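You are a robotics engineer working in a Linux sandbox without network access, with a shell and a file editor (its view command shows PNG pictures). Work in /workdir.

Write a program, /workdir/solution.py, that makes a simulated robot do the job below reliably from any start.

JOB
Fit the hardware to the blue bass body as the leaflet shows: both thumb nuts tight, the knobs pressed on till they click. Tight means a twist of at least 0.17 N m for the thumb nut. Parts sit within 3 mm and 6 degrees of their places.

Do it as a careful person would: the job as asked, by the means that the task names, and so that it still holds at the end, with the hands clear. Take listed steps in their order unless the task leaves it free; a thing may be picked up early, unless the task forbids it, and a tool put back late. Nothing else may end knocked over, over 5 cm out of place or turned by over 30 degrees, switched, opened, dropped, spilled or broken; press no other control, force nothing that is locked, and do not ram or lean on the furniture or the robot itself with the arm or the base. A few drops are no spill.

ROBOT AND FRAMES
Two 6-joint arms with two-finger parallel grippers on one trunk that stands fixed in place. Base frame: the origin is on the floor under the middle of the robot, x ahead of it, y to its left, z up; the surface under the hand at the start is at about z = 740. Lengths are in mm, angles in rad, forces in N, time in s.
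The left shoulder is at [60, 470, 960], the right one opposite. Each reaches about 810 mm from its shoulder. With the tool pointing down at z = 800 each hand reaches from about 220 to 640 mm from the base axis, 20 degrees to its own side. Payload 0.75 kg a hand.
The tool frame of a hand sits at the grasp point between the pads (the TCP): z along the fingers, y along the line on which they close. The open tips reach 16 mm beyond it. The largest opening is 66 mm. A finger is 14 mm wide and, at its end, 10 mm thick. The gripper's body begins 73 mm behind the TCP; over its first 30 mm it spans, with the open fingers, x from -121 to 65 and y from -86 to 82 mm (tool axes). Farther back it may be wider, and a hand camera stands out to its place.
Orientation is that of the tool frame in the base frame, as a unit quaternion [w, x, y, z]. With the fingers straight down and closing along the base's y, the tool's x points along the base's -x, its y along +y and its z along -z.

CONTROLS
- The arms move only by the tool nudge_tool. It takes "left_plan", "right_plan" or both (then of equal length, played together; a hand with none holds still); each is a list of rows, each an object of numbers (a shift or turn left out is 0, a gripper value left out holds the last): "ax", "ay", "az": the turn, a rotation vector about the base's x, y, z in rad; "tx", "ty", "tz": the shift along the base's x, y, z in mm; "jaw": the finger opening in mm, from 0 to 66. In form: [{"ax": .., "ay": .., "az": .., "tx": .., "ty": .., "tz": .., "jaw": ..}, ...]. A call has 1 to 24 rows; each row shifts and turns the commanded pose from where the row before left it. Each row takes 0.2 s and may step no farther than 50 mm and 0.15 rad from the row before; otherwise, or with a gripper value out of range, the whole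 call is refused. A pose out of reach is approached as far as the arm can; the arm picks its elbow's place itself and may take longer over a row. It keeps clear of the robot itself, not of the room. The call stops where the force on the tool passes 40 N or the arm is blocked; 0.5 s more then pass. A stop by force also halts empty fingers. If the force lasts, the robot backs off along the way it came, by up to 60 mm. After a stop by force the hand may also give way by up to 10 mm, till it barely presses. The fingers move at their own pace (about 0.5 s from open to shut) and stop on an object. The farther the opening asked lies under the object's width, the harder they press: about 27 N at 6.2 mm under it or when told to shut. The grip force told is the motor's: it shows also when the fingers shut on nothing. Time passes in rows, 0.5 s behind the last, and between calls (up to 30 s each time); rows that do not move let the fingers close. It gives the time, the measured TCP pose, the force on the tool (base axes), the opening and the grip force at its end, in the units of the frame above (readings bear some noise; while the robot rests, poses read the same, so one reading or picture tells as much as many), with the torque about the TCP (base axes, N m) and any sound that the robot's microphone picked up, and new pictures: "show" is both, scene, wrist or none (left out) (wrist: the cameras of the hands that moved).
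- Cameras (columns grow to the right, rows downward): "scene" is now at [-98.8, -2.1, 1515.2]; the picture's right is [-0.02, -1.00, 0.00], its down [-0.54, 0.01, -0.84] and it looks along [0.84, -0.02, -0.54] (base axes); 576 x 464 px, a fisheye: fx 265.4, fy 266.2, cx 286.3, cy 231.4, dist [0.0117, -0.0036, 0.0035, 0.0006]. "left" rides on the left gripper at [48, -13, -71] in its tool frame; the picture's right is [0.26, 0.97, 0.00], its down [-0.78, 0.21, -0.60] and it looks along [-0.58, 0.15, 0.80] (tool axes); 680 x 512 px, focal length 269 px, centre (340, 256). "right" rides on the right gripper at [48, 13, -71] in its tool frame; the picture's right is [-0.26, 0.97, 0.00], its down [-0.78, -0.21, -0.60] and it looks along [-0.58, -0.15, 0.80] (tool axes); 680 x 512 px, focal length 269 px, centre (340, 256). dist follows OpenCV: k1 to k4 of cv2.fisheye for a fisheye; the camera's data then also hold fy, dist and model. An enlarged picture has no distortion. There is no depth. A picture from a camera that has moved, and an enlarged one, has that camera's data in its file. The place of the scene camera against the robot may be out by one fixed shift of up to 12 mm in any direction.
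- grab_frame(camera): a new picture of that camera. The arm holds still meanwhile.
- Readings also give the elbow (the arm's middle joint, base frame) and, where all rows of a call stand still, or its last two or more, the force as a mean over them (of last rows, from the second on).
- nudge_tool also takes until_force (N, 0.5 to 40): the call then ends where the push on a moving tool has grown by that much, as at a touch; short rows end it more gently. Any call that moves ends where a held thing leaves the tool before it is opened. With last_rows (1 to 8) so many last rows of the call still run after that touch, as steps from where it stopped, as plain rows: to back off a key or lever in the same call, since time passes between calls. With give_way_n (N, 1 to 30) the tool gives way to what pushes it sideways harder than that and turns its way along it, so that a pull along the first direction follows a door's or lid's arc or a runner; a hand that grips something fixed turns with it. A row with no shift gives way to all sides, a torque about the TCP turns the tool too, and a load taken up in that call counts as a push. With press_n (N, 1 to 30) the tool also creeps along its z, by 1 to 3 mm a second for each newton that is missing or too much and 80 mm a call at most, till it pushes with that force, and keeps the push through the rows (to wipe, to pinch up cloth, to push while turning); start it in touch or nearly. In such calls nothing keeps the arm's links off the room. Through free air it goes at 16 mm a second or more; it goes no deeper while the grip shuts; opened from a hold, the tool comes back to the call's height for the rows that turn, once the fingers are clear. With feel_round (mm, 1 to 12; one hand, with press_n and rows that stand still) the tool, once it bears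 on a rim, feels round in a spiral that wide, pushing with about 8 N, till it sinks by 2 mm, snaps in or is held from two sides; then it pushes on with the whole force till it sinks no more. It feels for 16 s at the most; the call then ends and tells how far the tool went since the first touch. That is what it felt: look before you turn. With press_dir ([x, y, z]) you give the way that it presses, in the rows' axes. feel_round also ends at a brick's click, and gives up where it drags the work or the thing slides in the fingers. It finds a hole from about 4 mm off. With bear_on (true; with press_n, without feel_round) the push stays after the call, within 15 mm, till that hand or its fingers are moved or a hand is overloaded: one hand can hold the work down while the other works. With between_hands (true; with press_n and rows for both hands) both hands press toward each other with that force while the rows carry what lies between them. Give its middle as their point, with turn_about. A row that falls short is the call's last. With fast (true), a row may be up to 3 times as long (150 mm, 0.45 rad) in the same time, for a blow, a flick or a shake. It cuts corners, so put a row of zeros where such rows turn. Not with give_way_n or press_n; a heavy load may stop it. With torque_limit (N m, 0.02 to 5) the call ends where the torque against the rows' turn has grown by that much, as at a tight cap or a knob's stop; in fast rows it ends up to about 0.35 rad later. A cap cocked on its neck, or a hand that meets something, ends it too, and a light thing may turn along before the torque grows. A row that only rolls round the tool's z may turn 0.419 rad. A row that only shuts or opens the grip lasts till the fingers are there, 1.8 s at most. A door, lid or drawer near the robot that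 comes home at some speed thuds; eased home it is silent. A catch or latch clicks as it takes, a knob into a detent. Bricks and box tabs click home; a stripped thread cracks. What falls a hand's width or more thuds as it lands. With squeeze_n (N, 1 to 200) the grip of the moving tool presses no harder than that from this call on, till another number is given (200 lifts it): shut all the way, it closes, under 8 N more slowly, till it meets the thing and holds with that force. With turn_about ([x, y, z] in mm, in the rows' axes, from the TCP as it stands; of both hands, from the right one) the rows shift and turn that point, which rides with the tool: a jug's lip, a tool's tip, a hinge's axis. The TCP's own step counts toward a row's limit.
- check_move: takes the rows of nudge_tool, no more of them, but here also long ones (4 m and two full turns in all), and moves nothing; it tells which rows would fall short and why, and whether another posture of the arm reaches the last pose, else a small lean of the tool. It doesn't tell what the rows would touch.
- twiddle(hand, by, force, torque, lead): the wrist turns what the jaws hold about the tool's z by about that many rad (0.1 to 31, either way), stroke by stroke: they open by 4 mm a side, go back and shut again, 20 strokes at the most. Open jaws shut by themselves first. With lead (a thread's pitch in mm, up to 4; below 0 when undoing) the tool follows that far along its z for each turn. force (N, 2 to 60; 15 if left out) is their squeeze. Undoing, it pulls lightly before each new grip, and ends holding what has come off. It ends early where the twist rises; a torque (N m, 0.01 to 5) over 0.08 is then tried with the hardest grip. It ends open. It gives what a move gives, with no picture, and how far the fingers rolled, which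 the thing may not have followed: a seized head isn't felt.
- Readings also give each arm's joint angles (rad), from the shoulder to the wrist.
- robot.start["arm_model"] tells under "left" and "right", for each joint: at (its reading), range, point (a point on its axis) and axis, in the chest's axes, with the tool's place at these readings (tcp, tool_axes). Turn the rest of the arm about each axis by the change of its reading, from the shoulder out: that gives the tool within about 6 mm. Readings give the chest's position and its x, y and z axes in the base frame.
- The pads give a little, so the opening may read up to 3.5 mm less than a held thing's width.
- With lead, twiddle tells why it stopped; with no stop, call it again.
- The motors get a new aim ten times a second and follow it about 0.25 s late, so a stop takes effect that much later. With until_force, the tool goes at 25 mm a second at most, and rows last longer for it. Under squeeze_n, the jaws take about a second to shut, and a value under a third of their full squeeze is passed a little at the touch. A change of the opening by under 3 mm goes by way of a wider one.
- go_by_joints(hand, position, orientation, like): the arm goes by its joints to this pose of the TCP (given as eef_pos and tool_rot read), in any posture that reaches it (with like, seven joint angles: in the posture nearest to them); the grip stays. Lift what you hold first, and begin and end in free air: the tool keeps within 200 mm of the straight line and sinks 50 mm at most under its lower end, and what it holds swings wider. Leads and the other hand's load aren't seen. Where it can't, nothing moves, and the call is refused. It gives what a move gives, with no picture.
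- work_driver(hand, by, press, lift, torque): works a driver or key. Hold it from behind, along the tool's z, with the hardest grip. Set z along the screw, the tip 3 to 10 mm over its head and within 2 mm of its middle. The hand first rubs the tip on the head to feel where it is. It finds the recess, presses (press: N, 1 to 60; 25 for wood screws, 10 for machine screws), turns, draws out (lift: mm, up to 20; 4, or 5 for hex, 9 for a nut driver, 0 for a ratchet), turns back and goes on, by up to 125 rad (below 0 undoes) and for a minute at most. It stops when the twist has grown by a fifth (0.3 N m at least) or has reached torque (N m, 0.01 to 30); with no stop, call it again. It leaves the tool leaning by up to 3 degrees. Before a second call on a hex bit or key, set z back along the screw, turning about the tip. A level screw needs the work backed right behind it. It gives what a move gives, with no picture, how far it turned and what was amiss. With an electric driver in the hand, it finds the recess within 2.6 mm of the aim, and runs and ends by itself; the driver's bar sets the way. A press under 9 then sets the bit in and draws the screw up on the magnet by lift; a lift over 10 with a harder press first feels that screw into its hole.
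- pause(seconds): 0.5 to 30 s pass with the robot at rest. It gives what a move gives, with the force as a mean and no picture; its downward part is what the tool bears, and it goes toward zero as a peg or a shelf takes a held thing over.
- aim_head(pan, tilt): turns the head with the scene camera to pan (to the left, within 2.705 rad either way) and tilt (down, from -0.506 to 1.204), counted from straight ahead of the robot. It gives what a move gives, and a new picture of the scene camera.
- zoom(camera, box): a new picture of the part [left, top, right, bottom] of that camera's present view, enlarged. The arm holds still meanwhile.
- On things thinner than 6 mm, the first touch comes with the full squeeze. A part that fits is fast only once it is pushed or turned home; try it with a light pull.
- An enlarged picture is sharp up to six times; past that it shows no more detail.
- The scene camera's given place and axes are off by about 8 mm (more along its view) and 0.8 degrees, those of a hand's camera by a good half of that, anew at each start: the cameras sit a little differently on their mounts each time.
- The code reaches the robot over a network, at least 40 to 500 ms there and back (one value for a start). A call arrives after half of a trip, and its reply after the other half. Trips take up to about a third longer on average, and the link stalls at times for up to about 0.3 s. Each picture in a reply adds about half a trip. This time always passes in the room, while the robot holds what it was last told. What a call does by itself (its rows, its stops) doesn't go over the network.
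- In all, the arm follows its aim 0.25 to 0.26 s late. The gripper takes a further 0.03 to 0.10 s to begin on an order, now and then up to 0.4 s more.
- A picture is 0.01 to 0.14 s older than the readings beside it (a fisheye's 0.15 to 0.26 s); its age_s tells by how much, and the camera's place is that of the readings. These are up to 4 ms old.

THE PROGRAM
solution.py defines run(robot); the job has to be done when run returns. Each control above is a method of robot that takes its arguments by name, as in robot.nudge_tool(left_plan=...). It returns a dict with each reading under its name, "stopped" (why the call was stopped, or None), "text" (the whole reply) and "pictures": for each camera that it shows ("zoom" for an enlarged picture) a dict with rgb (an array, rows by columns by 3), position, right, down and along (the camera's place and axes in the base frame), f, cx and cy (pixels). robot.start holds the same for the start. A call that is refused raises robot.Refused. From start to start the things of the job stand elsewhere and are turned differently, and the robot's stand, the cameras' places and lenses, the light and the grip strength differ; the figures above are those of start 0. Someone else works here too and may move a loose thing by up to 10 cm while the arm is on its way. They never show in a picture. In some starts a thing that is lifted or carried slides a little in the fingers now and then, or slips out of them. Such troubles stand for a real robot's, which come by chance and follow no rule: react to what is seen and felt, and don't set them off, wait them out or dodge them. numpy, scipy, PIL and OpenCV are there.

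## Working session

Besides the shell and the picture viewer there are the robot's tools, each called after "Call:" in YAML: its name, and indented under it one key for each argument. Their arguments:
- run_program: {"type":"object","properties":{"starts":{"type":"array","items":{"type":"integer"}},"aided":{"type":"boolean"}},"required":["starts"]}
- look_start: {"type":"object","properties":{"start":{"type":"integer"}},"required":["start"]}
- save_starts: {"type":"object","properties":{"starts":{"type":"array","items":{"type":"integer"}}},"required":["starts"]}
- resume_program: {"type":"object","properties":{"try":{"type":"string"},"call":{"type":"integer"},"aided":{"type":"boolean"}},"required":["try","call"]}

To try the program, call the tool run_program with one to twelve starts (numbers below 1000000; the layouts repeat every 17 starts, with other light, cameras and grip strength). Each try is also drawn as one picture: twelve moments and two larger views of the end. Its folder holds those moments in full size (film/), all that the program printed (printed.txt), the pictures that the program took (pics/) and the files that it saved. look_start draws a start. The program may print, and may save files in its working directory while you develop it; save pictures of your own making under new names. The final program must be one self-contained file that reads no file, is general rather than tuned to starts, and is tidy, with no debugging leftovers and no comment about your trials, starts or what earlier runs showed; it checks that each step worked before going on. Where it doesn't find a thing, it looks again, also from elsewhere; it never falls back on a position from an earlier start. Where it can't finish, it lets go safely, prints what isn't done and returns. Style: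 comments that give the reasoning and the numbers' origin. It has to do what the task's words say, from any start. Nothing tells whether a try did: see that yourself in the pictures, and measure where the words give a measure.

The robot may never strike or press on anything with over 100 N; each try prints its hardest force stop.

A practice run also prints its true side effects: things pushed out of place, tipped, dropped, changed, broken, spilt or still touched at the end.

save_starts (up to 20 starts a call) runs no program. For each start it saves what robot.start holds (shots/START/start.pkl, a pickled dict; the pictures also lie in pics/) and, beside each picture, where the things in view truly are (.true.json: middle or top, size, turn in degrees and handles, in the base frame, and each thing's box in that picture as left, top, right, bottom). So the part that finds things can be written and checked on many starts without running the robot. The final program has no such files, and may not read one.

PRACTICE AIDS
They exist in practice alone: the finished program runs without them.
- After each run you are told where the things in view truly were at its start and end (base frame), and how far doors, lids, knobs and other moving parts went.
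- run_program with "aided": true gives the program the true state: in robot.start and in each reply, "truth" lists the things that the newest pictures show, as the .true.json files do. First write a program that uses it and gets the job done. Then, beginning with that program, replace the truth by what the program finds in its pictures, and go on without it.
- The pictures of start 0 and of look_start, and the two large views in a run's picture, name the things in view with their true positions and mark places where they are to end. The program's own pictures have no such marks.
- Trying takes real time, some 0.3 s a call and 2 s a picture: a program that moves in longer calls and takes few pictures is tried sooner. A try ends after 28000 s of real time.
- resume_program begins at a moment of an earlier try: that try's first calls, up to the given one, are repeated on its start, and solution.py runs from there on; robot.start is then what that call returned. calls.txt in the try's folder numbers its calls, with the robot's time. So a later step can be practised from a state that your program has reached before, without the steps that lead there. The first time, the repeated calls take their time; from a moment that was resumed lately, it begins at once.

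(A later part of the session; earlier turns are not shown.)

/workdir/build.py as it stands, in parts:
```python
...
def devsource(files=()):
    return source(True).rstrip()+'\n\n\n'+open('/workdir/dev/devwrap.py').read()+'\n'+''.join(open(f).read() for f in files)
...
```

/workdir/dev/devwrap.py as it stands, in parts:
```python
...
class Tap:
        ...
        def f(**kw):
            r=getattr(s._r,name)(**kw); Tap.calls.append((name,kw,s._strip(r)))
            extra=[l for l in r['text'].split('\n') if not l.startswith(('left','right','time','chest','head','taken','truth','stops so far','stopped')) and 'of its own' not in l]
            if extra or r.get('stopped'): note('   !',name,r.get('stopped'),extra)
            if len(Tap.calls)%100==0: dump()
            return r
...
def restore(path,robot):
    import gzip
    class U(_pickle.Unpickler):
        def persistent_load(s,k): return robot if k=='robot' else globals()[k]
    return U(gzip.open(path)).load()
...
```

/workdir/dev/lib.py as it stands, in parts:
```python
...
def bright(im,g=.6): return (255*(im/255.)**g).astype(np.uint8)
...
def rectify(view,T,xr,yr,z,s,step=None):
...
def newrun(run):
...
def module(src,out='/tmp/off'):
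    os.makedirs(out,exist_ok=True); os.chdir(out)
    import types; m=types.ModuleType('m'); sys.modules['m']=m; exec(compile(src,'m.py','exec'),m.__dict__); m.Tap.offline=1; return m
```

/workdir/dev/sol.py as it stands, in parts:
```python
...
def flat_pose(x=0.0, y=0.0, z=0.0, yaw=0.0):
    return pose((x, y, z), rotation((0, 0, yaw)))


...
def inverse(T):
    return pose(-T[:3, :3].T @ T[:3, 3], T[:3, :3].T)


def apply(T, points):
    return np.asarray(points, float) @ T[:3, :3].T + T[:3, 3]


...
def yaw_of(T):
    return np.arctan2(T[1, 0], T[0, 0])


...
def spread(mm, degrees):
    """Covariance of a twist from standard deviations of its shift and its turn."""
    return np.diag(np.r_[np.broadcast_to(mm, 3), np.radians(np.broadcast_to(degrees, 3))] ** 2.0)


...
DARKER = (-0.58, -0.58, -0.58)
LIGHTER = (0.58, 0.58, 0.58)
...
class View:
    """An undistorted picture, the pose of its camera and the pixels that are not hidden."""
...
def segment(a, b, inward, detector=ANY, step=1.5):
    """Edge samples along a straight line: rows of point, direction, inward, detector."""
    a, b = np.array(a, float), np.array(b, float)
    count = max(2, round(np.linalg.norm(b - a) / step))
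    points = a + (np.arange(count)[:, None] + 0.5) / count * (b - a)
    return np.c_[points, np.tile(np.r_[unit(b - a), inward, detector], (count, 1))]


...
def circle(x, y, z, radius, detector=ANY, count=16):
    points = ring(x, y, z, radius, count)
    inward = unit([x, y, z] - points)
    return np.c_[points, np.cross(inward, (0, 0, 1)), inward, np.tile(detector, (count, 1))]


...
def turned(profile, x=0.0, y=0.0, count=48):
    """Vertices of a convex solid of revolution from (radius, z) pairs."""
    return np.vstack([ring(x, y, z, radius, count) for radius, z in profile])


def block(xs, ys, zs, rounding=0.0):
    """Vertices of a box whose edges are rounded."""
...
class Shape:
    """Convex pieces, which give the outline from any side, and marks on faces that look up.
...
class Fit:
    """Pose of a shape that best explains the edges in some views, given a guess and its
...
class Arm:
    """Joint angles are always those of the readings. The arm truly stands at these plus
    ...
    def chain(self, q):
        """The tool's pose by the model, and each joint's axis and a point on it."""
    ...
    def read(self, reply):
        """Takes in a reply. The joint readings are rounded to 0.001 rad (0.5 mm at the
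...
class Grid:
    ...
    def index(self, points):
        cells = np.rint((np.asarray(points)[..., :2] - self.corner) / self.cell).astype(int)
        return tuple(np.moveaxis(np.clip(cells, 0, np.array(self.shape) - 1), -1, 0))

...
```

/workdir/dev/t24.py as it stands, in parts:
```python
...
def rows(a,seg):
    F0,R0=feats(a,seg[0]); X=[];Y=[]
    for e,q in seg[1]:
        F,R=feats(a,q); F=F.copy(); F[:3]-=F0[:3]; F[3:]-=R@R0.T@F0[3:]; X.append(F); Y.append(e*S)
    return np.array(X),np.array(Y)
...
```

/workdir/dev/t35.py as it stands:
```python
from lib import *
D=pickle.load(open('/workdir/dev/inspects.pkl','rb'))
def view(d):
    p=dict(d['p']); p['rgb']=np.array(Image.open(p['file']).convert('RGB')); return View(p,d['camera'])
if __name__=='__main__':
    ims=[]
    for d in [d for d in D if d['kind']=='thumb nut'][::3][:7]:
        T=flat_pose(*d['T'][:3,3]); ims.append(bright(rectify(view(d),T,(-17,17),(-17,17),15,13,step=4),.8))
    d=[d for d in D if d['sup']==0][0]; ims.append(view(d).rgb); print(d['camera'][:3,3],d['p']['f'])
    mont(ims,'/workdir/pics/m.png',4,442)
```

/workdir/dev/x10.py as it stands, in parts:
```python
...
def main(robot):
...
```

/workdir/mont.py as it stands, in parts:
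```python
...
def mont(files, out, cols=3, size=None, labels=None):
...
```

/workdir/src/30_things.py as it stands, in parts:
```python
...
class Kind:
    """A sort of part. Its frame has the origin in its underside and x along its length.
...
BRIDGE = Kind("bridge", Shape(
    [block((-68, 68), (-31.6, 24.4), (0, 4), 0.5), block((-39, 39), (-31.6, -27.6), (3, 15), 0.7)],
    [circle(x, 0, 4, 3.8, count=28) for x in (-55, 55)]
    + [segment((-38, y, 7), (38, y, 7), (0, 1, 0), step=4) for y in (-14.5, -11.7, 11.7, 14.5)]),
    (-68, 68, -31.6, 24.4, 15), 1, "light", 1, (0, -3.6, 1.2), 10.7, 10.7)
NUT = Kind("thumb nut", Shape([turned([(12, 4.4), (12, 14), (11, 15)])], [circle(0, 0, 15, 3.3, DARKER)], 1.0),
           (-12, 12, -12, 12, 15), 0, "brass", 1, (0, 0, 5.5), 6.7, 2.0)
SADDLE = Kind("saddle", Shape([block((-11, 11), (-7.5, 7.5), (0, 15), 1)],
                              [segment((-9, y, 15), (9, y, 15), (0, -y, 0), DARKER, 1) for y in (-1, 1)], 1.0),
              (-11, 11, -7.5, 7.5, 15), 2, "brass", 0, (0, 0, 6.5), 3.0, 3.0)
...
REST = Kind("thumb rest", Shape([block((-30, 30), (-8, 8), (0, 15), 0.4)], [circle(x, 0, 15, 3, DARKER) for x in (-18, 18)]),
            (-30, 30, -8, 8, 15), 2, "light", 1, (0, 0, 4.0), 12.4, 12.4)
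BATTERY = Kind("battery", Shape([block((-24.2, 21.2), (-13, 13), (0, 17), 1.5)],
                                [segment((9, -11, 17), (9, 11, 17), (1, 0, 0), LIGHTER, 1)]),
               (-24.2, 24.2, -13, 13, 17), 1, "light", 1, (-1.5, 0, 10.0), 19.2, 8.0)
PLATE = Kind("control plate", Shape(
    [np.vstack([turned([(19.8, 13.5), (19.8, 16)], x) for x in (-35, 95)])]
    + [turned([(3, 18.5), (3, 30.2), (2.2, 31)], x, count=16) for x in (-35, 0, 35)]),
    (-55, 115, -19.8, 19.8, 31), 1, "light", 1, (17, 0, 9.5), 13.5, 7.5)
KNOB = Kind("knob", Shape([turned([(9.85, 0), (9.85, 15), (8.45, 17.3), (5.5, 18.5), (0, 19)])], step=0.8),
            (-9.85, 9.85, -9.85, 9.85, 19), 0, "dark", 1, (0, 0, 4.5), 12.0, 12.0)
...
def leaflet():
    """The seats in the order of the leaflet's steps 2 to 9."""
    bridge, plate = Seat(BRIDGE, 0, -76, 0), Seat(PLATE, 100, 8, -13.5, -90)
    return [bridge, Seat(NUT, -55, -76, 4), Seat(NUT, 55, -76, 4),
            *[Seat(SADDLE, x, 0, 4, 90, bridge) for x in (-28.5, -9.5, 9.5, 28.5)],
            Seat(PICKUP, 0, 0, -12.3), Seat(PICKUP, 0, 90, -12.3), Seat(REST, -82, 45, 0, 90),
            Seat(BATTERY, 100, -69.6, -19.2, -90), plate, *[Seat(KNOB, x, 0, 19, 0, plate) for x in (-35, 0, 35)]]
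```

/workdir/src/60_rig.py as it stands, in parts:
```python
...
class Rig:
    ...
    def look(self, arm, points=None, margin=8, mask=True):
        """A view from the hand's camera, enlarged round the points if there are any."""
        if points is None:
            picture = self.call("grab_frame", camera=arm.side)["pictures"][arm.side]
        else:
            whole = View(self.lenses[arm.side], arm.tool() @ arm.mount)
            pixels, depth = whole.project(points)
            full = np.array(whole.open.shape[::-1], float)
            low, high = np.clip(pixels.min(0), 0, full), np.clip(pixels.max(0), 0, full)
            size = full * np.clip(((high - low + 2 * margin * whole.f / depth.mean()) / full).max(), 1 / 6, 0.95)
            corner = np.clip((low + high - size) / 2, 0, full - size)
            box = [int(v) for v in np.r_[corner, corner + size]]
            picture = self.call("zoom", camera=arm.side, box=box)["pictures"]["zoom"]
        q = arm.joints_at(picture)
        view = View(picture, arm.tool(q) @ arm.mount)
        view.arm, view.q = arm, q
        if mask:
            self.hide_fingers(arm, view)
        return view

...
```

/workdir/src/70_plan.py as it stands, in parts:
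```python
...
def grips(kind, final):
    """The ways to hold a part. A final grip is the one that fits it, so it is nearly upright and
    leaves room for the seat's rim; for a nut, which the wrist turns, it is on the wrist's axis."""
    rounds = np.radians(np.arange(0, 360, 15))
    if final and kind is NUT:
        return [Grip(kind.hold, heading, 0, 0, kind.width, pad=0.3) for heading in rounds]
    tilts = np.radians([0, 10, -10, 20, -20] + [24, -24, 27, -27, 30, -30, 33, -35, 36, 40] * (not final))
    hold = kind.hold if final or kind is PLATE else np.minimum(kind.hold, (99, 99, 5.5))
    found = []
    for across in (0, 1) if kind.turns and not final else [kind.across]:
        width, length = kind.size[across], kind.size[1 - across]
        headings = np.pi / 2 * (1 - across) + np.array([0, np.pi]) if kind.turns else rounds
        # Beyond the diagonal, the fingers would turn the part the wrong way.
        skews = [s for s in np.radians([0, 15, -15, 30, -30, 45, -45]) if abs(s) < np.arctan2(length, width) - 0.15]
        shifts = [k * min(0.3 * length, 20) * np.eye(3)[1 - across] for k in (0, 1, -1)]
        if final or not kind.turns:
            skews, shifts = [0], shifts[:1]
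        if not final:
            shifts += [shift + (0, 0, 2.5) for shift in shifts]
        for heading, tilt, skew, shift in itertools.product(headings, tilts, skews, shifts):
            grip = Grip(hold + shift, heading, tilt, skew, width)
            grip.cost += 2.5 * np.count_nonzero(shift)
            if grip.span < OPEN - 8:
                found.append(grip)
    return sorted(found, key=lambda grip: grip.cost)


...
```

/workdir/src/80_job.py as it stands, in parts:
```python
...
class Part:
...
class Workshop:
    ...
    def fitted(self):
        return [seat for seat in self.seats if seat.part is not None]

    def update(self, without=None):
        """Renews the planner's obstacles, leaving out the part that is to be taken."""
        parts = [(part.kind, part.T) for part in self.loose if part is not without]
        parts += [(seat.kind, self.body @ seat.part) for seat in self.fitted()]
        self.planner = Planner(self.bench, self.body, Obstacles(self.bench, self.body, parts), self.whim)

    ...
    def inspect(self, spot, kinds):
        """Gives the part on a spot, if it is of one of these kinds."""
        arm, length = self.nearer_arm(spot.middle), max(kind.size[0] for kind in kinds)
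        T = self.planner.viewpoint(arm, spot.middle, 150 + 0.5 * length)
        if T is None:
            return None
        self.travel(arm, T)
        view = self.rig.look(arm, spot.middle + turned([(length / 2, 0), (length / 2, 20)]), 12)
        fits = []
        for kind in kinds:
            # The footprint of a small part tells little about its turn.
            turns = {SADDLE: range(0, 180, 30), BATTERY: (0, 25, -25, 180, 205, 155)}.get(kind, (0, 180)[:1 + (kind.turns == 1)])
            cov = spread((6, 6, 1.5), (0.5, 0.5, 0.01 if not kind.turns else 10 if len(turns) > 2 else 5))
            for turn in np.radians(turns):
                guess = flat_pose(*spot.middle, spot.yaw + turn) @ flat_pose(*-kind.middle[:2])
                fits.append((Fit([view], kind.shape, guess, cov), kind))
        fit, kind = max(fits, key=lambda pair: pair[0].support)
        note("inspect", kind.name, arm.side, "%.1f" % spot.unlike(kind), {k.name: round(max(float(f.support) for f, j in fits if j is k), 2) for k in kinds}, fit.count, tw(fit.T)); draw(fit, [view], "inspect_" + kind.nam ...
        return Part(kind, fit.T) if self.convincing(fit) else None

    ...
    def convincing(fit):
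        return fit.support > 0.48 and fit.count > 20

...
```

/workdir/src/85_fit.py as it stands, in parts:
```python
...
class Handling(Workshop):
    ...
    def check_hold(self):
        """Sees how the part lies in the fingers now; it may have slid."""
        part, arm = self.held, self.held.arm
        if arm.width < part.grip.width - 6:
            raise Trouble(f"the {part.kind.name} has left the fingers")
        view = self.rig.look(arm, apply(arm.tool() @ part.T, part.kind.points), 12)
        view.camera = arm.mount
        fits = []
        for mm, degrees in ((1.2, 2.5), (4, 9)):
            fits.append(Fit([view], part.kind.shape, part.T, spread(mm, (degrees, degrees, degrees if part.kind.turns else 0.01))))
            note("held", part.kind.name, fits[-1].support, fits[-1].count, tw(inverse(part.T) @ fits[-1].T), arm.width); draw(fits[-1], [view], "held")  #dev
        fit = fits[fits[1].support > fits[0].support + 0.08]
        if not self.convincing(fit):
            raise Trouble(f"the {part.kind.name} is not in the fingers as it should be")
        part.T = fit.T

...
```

View /workdir/pics/m.png

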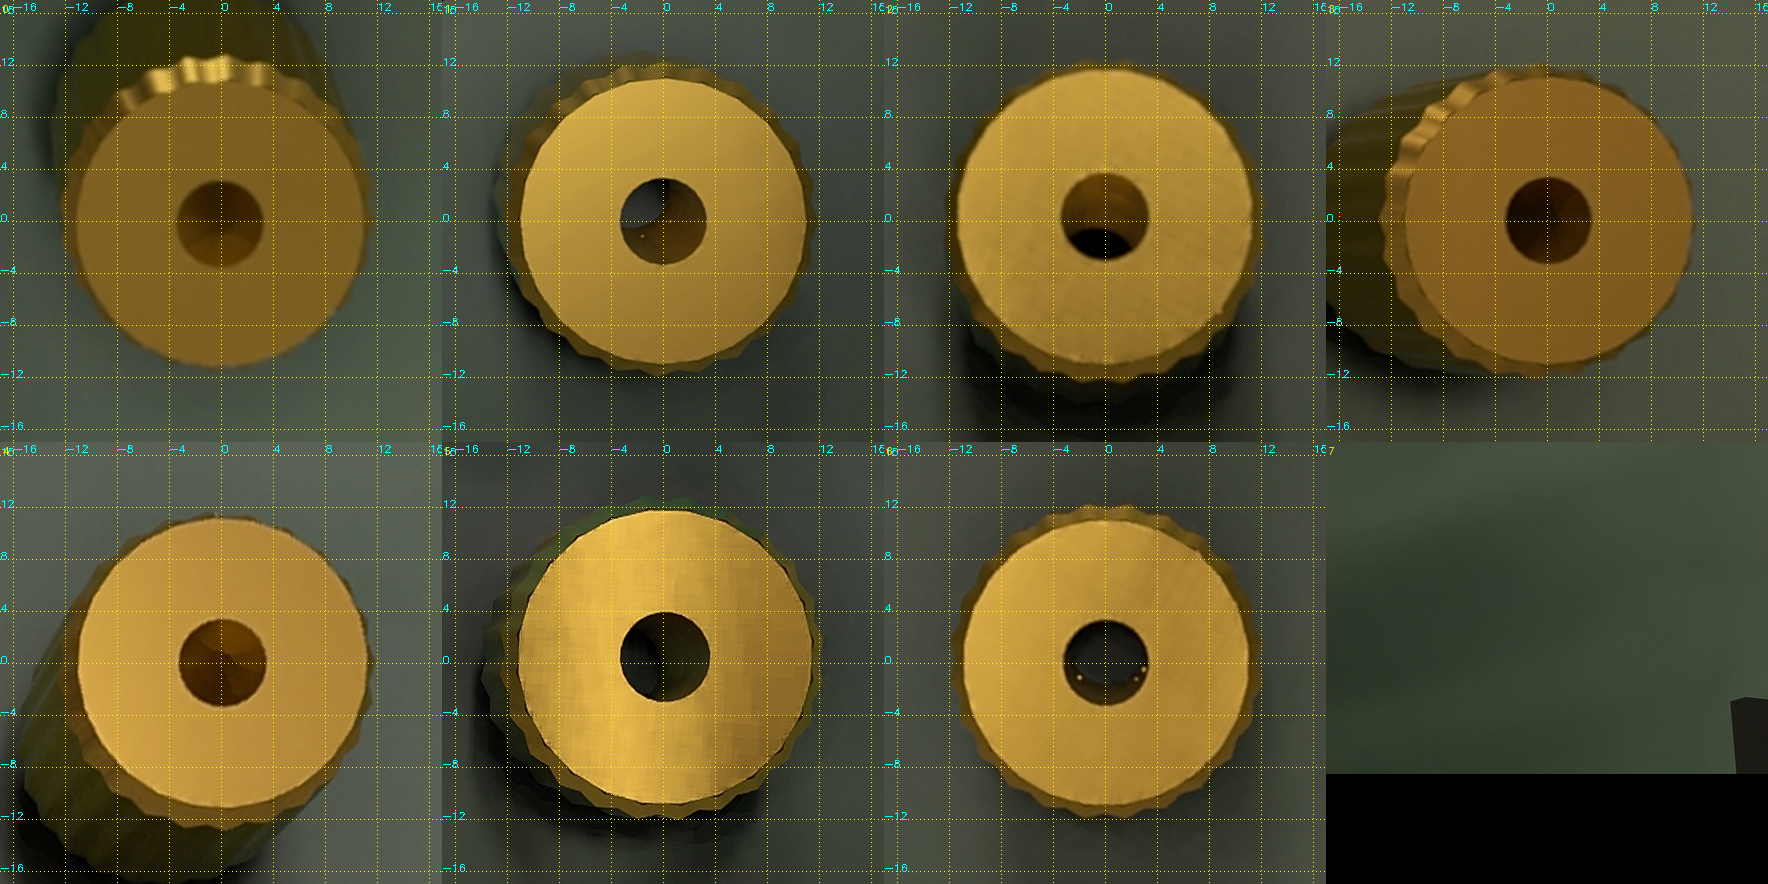

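```bash
cd /workdir && python3 - <<'E'
p='src/30_things.py'; s=open(p).read()
s=s.replace('''NUT = Kind("thumb nut", Shape([turned([(12, 4.4), (12, 14), (11, 15)])], [circle(0, 0, 15, 3.3, DARKER)], 1.0),''','''NUT = Kind("thumb nut", Shape([turned([(11.8, 4.4), (11.8, 14), (11.05, 15)])],
                              [circle(0, 0, 15, 3.3, DARKER, 20), circle(0, 0, 15, 11.05, count=48)], 2.5),''')
open(p,'w').write(s)
E
cat > dev/t36.py <<'E'
from t35 import *
K={k.name:k for k in (NUT,KNOB,SADDLE,BATTERY,REST)}
def scaled(d,cap):
    p=dict(d['p']); im=np.array(Image.open(p['file']).convert('RGB')); s=min(1,cap/(p['f']/np.linalg.norm(d['camera'][:3,3]-d['T'][:3,3])))
    p['rgb']=cv2.resize(im,None,fx=s,fy=s,interpolation=cv2.INTER_AREA); s=p['rgb'].shape[1]/im.shape[1]
    for k in('f','cx','cy'): p[k]=p[k]*s
    return View(p,d['camera'])
rng=np.random.default_rng(1)
for name in ('thumb nut','knob','battery','saddle'):
  ds=[d for d in D if d['kind']==name and d['sup']>0][:34]
  for cap in (99,6,4.5):
    R=[]
    for d in ds:
        v=scaled(d,cap); row=[]
        for kind in (K[name],KNOB if name!='knob' else NUT,SADDLE if name!='saddle' else NUT):
            g=flat_pose(*d['T'][:2,3]+rng.normal(0,3,2),d['level'],yaw_of(d['T'])); f=Fit([v],kind.shape,g,spread((6,6,1.5),(.5,.5,.01 if not kind.turns else 10))); row+=[f.support,f.T[2,3]-d['level']]
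        R.append(row)
    R=np.array(R); print(name,cap,'own',np.sort(R[:,0])[[0,1,2,len(R)//2]],'z %.1f sd %.1f'%(R[:,1].mean(),R[:,1].std()),'others max',R[:,2].max().round(2),R[:,4].max().round(2),'margin',(R[:,0]-R[:,[2,4]].max(1)).min().round(2))
E
python3 dev/t36.py
```

```text
thumb nut 99 own [0.73 0.74 0.76 0.82] z -1.0 sd 0.9 others max 0.5 0.31 margin 0.35
thumb nut 6 own [0.77 0.78 0.78 0.82] z -1.0 sd 0.9 others max 0.51 0.35 margin 0.34
thumb nut 4.5 own [0.8  0.81 0.81 0.85] z -0.9 sd 0.9 others max 0.57 0.33 margin 0.35
knob 99 own [0.51 0.52 0.56 0.75] z -0.8 sd 1.4 others max 0.31 0.31 margin 0.23
knob 6 own [0.61 0.7  0.71 0.84] z -0.2 sd 1.0 others max 0.33 0.3 margin 0.3
knob 4.5 own [0.69 0.81 0.83 0.92] z -0.2 sd 1.1 others max 0.39 0.31 margin 0.38
battery 99 own [0.63 0.63 0.64 0.69] z -1.2 sd 2.2 others max 0.46 0.39 margin 0.22
battery 6 own [0.55 0.62 0.64 0.7 ] z -0.7 sd 2.0 others max 0.41 0.51 margin 0.15
battery 4.5 own [0.54 0.55 0.62 0.72] z -1.0 sd 2.3 others max 0.39 0.52 margin 0.15
saddle 99 own [0.73 0.79 0.82 0.92] z -1.3 sd 1.2 others max 0.43 0.32 margin 0.46
saddle 6 own [0.71 0.76 0.77 0.88] z -1.3 sd 1.4 others max 0.39 0.32 margin 0.41
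saddle 4.5 own [0.64 0.71 0.73 0.84] z -1.5 sd 1.3 others max 0.4 0.33 margin 0.36
```

```bash
cd /workdir && cat > dev/t37.py <<'E'
from t35 import *
ims=[]
ds=[d for d in D if d['kind']=='battery']
for d in ds[::2][:6]:
    v=view(d); T=flat_pose(*d['T'][:3,3],yaw_of(d['T'])); ims.append(bright(rectify(v,T,(-33,33),(-22,22),17,9,step=4),.7)); print(apply(inverse(T),d['camera'][:3,3]),d['T'][2,3]-d['level'],d['sup'])
mont(ims,'/workdir/pics/m.png',3,594)
E
python3 dev/t37.py
```

```text
[ 10.8  -13.06 180.34] -2.270374832453058 0.8
[ 37.93  25.6  176.23] -2.134716433923586 0.78
[ 93.86 -62.16 157.96] 0.23333995565235455 0.64
[-41.47  -5.67 174.  ] 0.19055179496308483 0.68
[ 43.26  -2.41 173.96] 1.9549871908387786 0.71
[ 46.81 -11.58 171.45] -2.9197239233346863 0.74
```

View /workdir/pics/m.png

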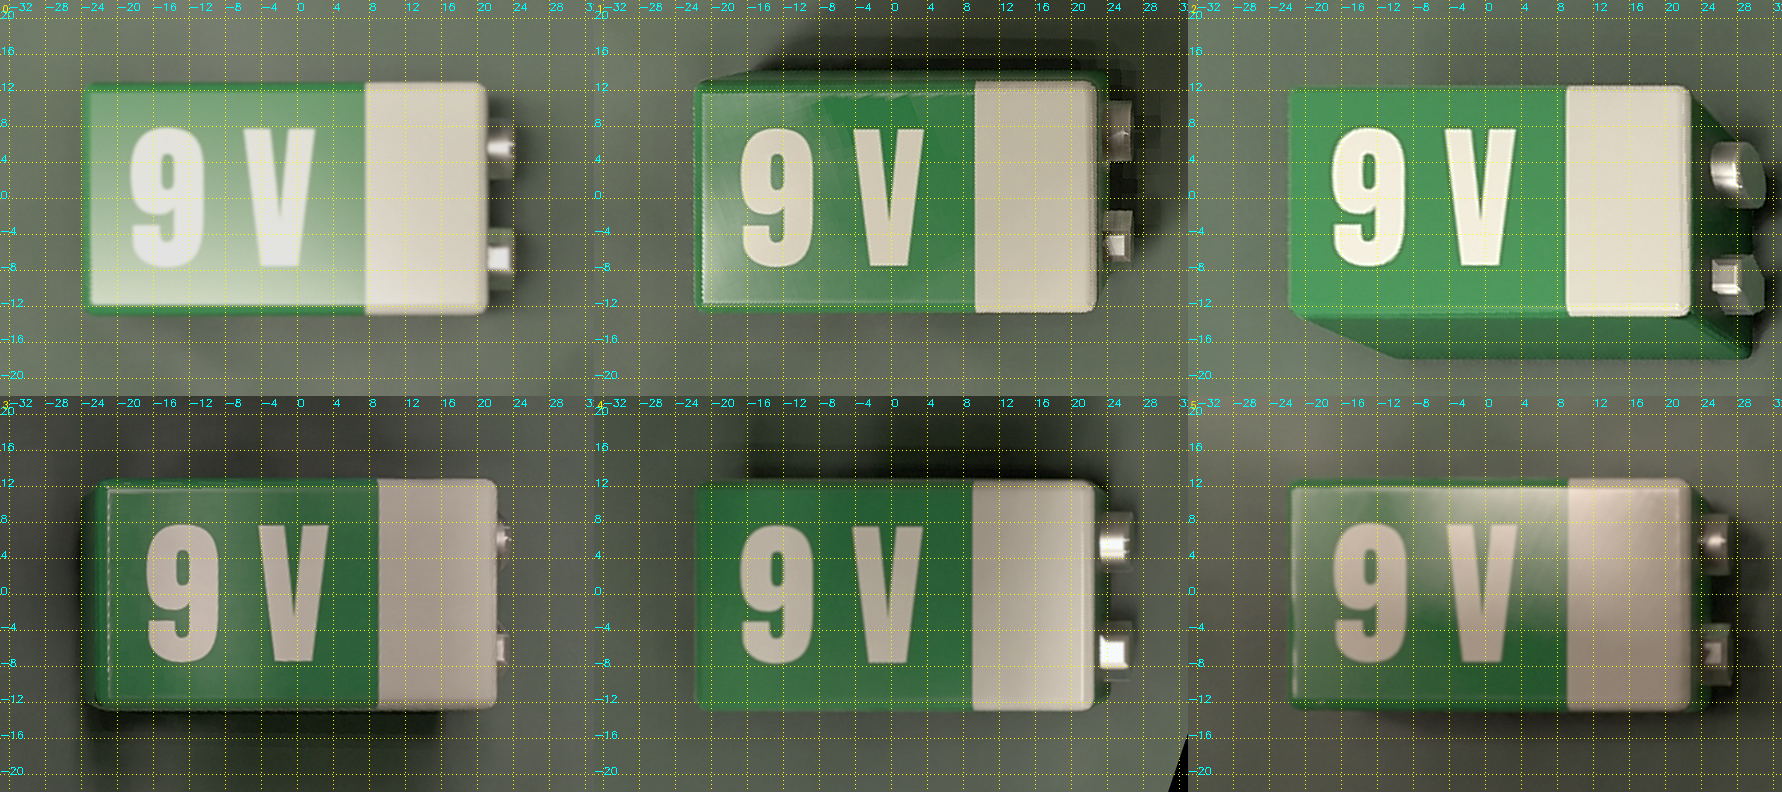

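```bash
cd /workdir && python3 - <<'E'
p='src/30_things.py'; s=open(p).read()
old=s[s.index('BATTERY = Kind'):s.index('PLATE = Kind')]
new='''BATTERY = Kind("battery", Shape(  # its marks are the white end and the strokes of the lettering "9V"
    [block((-24, 21), (-13, 13), (0, 17), 1.2)],
    [segment((a, -y, 17), (b, y, 17), (inward, 0, 0), LIGHTER, 1)
     for a, b, y, inward in ((7.45, 7.45, 11, 1), (-3.95, -6.0, 7, 1), (0, 1.85, 7, -1), (-10.3, -10.3, 4, -1))]),
    (-24, 24, -13, 13, 17), 1, "light", 1, (-1.5, 0, 10.0), 19.2, 7.5)
'''
s=s.replace(old,new); open(p,'w').write(s)
p='src/60_rig.py'; s=open(p).read()
s=s.replace('''            size = full * np.clip(((high - low + 2 * margin * whole.f / depth.mean()) / full).max(), 1 / 6, 0.95)
''','''            # At over 5 pixels a mm, knurls and chamfers would spoil the match with the plain shapes.
            scale = whole.f / depth.mean()
            size = full * np.clip(((high - low + 2 * margin * scale) / full).max(), np.clip(scale / 5.2, 1 / 6, 0.95), 0.95)
''')
open(p,'w').write(s)
p='src/70_plan.py'; s=open(p).read()
s=s.replace("        if not final:\n            shifts +=","        if not final and kind not in (BRIDGE, PLATE):\n            shifts +=")
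open(p,'w').write(s)
p='src/80_job.py'; s=open(p).read()
s=s.replace("return Part(kind, fit.T) if self.convincing(fit) else None","return Part(kind, flat_pose(*fit.T[:2, 3], spot.middle[2], yaw_of(fit.T))) if self.convincing(fit) else None")
open(p,'w').write(s)
p='src/85_fit.py'; s=open(p).read()
s=s.replace("fits[fits[1].support > fits[0].support + 0.08]","fits[1] if fits[1].support > fits[0].support + 0.08 else fits[0]")
open(p,'w').write(s)
E
sed -i "s/for name in ('thumb nut','knob','battery','saddle')/for name in ('battery',)/; s/for cap in (99,6,4.5)/for cap in (5.2,)/" dev/t36.py; python3 dev/t36.py
cat > dev/smoke.py <<'E'
"runs a dev main against a kinematic stand-in (no physics, fits stubbed) from a surveyed checkpoint: python3 dev/smoke.py run [dev files]"
from lib import *
import time
run=sys.argv[1]; m=module(build.devsource(['/workdir/'+f for f in sys.argv[2:]]),'/tmp/smoke'); m.Job=getattr(m,'Job',m.Fitting)
J=m.restore(sorted(glob.glob(f'/workdir/runs/{run}/ckpt/*.pkl'))[0],None); J.seats=m.leaflet()
fresh=[c for c in vars(m).values() if isinstance(c,type) and issubclass(c,m.Workshop)][-1]
class Bot:
    start=newrun(run)[0][2]; Refused=ValueError
K=fresh(Bot); K.rig=J.rig; K.body,K.bench,K.loose=J.body,J.bench,J.loose; J=K
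for p in J.loose: p.T=m.flat_pose(*p.T[:2,3],J.bench.level,m.yaw_of(p.T))
rig=J.rig; rig.lenses=Bot.start['pictures']; J.update(); N=[0]
def follow(arm,path,jaw=None,free=True,pace=.11,**o):
    assert all(q is not None for q in path); arm.q=path[-1].copy(); N[0]+=1
    if jaw is not None: arm.width=jaw
    return dict(text='',stopped=None,right_ft_force=0,right_wrist_torque=[0,0,0])
def play(arm,rows,**o):
    N[0]+=1
    if 'jaw' in rows[0]: arm.width=rows[0]['jaw'] or getattr(J,'_w',20)
    return dict(text='',stopped=None,right_ft_force=0,right_wrist_torque=[0,0,0])
def call(control,**kw):
    N[0]+=1; a=getattr(rig,kw['camera']); p=dict(rig.lenses[a.side]); C=m.Arm.chain(a,a.q)[0]@a.given_mount
    p.update(position=C[:3,3],right=C[:3,0],down=C[:3,1],along=C[:3,2]); return dict(pictures={a.side:p,'zoom':p})
rig.follow,rig.play,rig.call=follow,play,call
pick=fresh.pick
def pick2(s,arm,part,grip): J._w=grip.width; return pick(s,arm,part,grip)
fresh.pick=pick2
class FakeFit:
    def __init__(s,views,shape,guess,cov): s.T,s.cov,s.support,s.count=guess,cov,np.float64(.9),100
m.Fit=FakeFit; m.draw=lambda *a:None; m.checkpoint=lambda *a:None; fresh.survey=lambda s,*a,**k:None
m.Tap.calls=[0]; m.resumed=lambda r:J
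for c in [c for c in list(vars(m)) if vars(m)[c] is fresh]: setattr(m,c,lambda r:J)
t=time.time(); m.main(Bot); print('calls',N[0],'fitted',len(J.fitted()),'%.0f s'%(time.time()-t)); os.system('grep -a "TROUBLE\|relay" /tmp/smoke/notes.txt | cut -c1-150')
E
python3 -W ignore dev/smoke.py 019_start46 dev/x10.py
```

```text
battery 5.2 own [0.66 0.66 0.67 0.91] z -1.1 sd 1.2 others max 0.46 0.5 margin 0.29
[0] TROUBLE no clear route
[0] relay left 2.67 0.0 [260.     0.   740.04   0.     0.    40.  ] tilt 0.0 skew 0.0
[0] relay left 7.39 4.73 [260.     0.   740.04   0.     0.    60.  ] tilt -35.0 skew -15.0
[0] relay left 1.33 0.0 [ 260.      0.    740.04    0.      0.   -140.  ] tilt 0.0 skew 0.0
[0] relay left 5.46 3.05 [ 260.      0.    740.04    0.      0.   -140.  ] tilt -35.0 skew 0.0
[0] relay left 0.87 0.0 [360.   -40.   782.04   0.     0.   100.  ] tilt 10.0 skew 0.0
[0] relay left 0.87 0.0 [360.   -40.   782.04   0.     0.   100.  ] tilt 10.0 skew 0.0
[0] relay left 0.87 0.87 [260.     0.   740.04   0.     0.   100.  ] tilt 10.0 skew 0.0
[0] relay right 6.17 6.17 [ 460.   -460.    740.04    0.      0.     60.  ] tilt 20.0 skew 0.0
calls 413 fitted 13 42 s
```

```bash
cd /workdir && ls -la . src dev runs | head -120 && wc -l src/*
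```

```text
.:
total 180
drwxr-xr-x  8 agent agent  4096 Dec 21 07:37 .
drwxr-xr-x 22 root  root   4096 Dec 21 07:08 ..
-rw-r--r--  1 agent agent   709 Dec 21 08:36 build.py
drwxr-xr-x  3 agent agent  4096 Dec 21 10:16 dev
-rw-r--r--  1 agent agent   795 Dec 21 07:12 mont.py
drwxr-xr-x  2 agent agent  4096 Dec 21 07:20 pics
drwxr-xr-x 48 agent agent  4096 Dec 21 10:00 runs
drwxr-xr-x 19 agent agent  4096 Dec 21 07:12 shots
-rw-r--r--  1 agent agent 90200 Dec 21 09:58 solution.py
drwxr-xr-x  2 agent agent  4096 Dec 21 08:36 src
drwxr-xr-x  3 agent agent  4096 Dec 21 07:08 start0
-rw-r--r--  1 agent agent 42353 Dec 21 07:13 truth_all.json

dev:
total 333800
drwxr-xr-x 3 agent agent      4096 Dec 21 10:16 .
drwxr-xr-x 8 agent agent      4096 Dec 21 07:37 ..
drwxr-xr-x 2 agent agent      4096 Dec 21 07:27 __pycache__
-rw-r--r-- 1 agent agent      4778 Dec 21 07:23 ba_body.py
-rw-r--r-- 1 agent agent      6499 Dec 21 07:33 ba_finger.py
-rw-r--r-- 1 agent agent      2774 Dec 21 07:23 body_views.pkl
-rw-r--r-- 1 agent agent      3913 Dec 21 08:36 devwrap.py
-rw-r--r-- 1 agent agent      1870 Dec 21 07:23 errfit.py
-rw-r--r-- 1 agent agent      2739 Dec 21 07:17 explore.py
-rw-r--r-- 1 agent agent    200992 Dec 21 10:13 inspects.pkl
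-rw-r--r-- 1 agent agent      1544 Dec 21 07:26 kin0.py
-rw-r--r-- 1 agent agent      4604 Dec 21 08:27 lib.py
-rw-r--r-- 1 agent agent      2739 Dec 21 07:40 pfit.py
-rw-r--r-- 1 agent agent        15 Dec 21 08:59 resume.txt
-rw-r--r-- 1 agent agent      2108 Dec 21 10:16 smoke.py
-rw-r--r-- 1 agent agent     83432 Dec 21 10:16 sol.py
-rw-r--r-- 1 agent agent  62688456 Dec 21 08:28 survey.pkl
-rw-r--r-- 1 agent agent       299 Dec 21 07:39 t0.py
-rw-r--r-- 1 agent agent       333 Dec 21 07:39 t1.py
-rw-r--r-- 1 agent agent       720 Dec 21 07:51 t10.py
-rw-r--r-- 1 agent agent       937 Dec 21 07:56 t11.py
-rw-r--r-- 1 agent agent       506 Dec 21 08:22 t12.py
-rw-r--r-- 1 agent agent       351 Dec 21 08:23 t13.py
-rw-r--r-- 1 agent agent       473 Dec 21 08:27 t14.py
-rw-r--r-- 1 agent agent      1017 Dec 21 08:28 t15.py
-rw-r--r-- 1 agent agent      1459 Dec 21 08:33 t16.py
-rw-r--r-- 1 agent agent       478 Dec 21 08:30 t17.py
-rw-r--r-- 1 agent agent      1604 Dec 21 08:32 t18.py
-rw-r--r-- 1 agent agent       263 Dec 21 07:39 t2.py
-rw-r--r-- 1 agent agent       631 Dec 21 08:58 t20.py
-rw-r--r-- 1 agent agent      1328 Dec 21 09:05 t21.py
-rw-r--r-- 1 agent agent       747 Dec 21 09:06 t22.py
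-rw-r--r-- 1 agent agent      1801 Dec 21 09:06 t23.py
-rw-r--r-- 1 agent agent      2542 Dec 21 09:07 t24.py
-rw-r--r-- 1 agent agent       581 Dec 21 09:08 t25.py
-rw-r--r-- 1 agent agent       911 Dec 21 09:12 t26.py
-rw-r--r-- 1 agent agent      2531 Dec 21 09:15 t27.py
-rw-r--r-- 1 agent agent       816 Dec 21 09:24 t28.py
-rw-r--r-- 1 agent agent      1300 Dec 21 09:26 t29.py
-rw-r--r-- 1 agent agent       822 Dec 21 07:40 t3.py
-rw-r--r-- 1 agent agent      1678 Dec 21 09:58 t30.py
-rw-r--r-- 1 agent agent      2181 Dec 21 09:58 t31.py
-rw-r--r-- 1 agent agent       835 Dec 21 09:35 t32.py
-rw-r--r-- 1 agent agent       895 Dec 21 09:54 t33.py
-rw-r--r-- 1 agent agent      1009 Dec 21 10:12 t34.py
-rw-r--r-- 1 agent agent       542 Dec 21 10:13 t35.py
-rw-r--r-- 1 agent agent      1149 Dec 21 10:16 t36.py
-rw-r--r-- 1 agent agent       327 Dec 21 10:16 t37.py
-rw-r--r-- 1 agent agent      1667 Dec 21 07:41 t4.py
-rw-r--r-- 1 agent agent       700 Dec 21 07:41 t5.py
-rw-r--r-- 1 agent agent      2150 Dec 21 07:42 t6.py
-rw-r--r-- 1 agent agent      1041 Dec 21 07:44 t7.py
-rw-r--r-- 1 agent agent       708 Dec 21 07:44 t8.py
-rw-r--r-- 1 agent agent       426 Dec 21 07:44 t9.py
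-rw-r--r-- 1 agent agent      1659 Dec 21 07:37 t_cal.py
-rw-r--r-- 1 agent agent      1523 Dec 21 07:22 util.py
-rw-r--r-- 1 agent agent 278547449 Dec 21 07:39 views5.pkl
-rw-r--r-- 1 agent agent      2835 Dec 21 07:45 x1.py
-rw-r--r-- 1 agent agent      1533 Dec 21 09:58 x10.py
-rw-r--r-- 1 agent agent       739 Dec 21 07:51 x2.py
-rw-r--r-- 1 agent agent      1907 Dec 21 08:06 x3.py
-rw-r--r-- 1 agent agent      2730 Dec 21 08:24 x4.py
-rw-r--r-- 1 agent agent       747 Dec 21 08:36 x5.py
-rw-r--r-- 1 agent agent      1689 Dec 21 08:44 x6.py
-rw-r--r-- 1 agent agent      1206 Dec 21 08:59 x7.py
-rw-r--r-- 1 agent agent       992 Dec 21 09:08 x8.py
-rw-r--r-- 1 agent agent       137 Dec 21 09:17 x9.py
-rw-r--r-- 1 agent agent      4222 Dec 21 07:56 xlib.py

runs:
total 192
drwxr-xr-x 48 agent agent 4096 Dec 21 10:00 .
drwxr-xr-x  8 agent agent 4096 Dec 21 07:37 ..
drwxr-xr-x  4 agent agent 4096 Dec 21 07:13 002_start0
drwxr-xr-x  3 agent agent 4096 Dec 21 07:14 003_start1
drwxr-xr-x  4 agent agent 4096 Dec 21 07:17 004_start1
drwxr-xr-x  4 agent agent 4096 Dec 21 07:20 005_start1
drwxr-xr-x  4 agent agent 4096 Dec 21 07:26 006_start1
drwxr-xr-x  4 agent agent 4096 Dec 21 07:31 007_start1
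drwxr-xr-x  4 agent agent 4096 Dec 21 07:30 007_start19
drwxr-xr-x  5 agent agent 4096 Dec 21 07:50 008_start1
drwxr-xr-x  5 agent agent 4096 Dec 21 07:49 008_start2
drwxr-xr-x  5 agent agent 4096 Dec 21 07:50 008_start3
drwxr-xr-x  4 agent agent 4096 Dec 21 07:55 009_start1
drwxr-xr-x  5 agent agent 4096 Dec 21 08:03 010_start2
drwxr-xr-x  5 agent agent 4096 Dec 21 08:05 010_start3
drwxr-xr-x  5 agent agent 4096 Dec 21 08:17 011_start20
drwxr-xr-x  5 agent agent 4096 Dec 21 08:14 011_start37
drwxr-xr-x  5 agent agent 4096 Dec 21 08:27 012_start0
drwxr-xr-x  5 agent agent 4096 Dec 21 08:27 012_start13
drwxr-xr-x  5 agent agent 4096 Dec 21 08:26 012_start14
drwxr-xr-x  5 agent agent 4096 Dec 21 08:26 012_start2
drwxr-xr-x  5 agent agent 4096 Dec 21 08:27 012_start6
drwxr-xr-x  5 agent agent 4096 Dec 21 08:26 012_start9
drwxr-xr-x  6 agent agent 4096 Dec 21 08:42 013_start14
drwxr-xr-x  6 agent agent 4096 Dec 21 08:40 013_start2
drwxr-xr-x  5 agent agent 4096 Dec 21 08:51 014_start2
drwxr-xr-x  6 agent agent 4096 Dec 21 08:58 015_start2
drwxr-xr-x  6 agent agent 4096 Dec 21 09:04 016_start2
drwxr-xr-x  6 agent agent 4096 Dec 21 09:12 017_start21
drwxr-xr-x  6 agent agent 4096 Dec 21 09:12 017_start22
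drwxr-xr-x  6 agent agent 4096 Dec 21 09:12 017_start25
   93 src/10_geometry.py
  290 src/20_edges.py
  138 src/30_things.py
  180 src/40_arm.py
   65 src/50_calibration.py
  192 src/55_bench.py
  113 src/60_rig.py
  177 src/70_plan.py
  235 src/80_job.py
  167 src/85_fit.py
 1650 total
```

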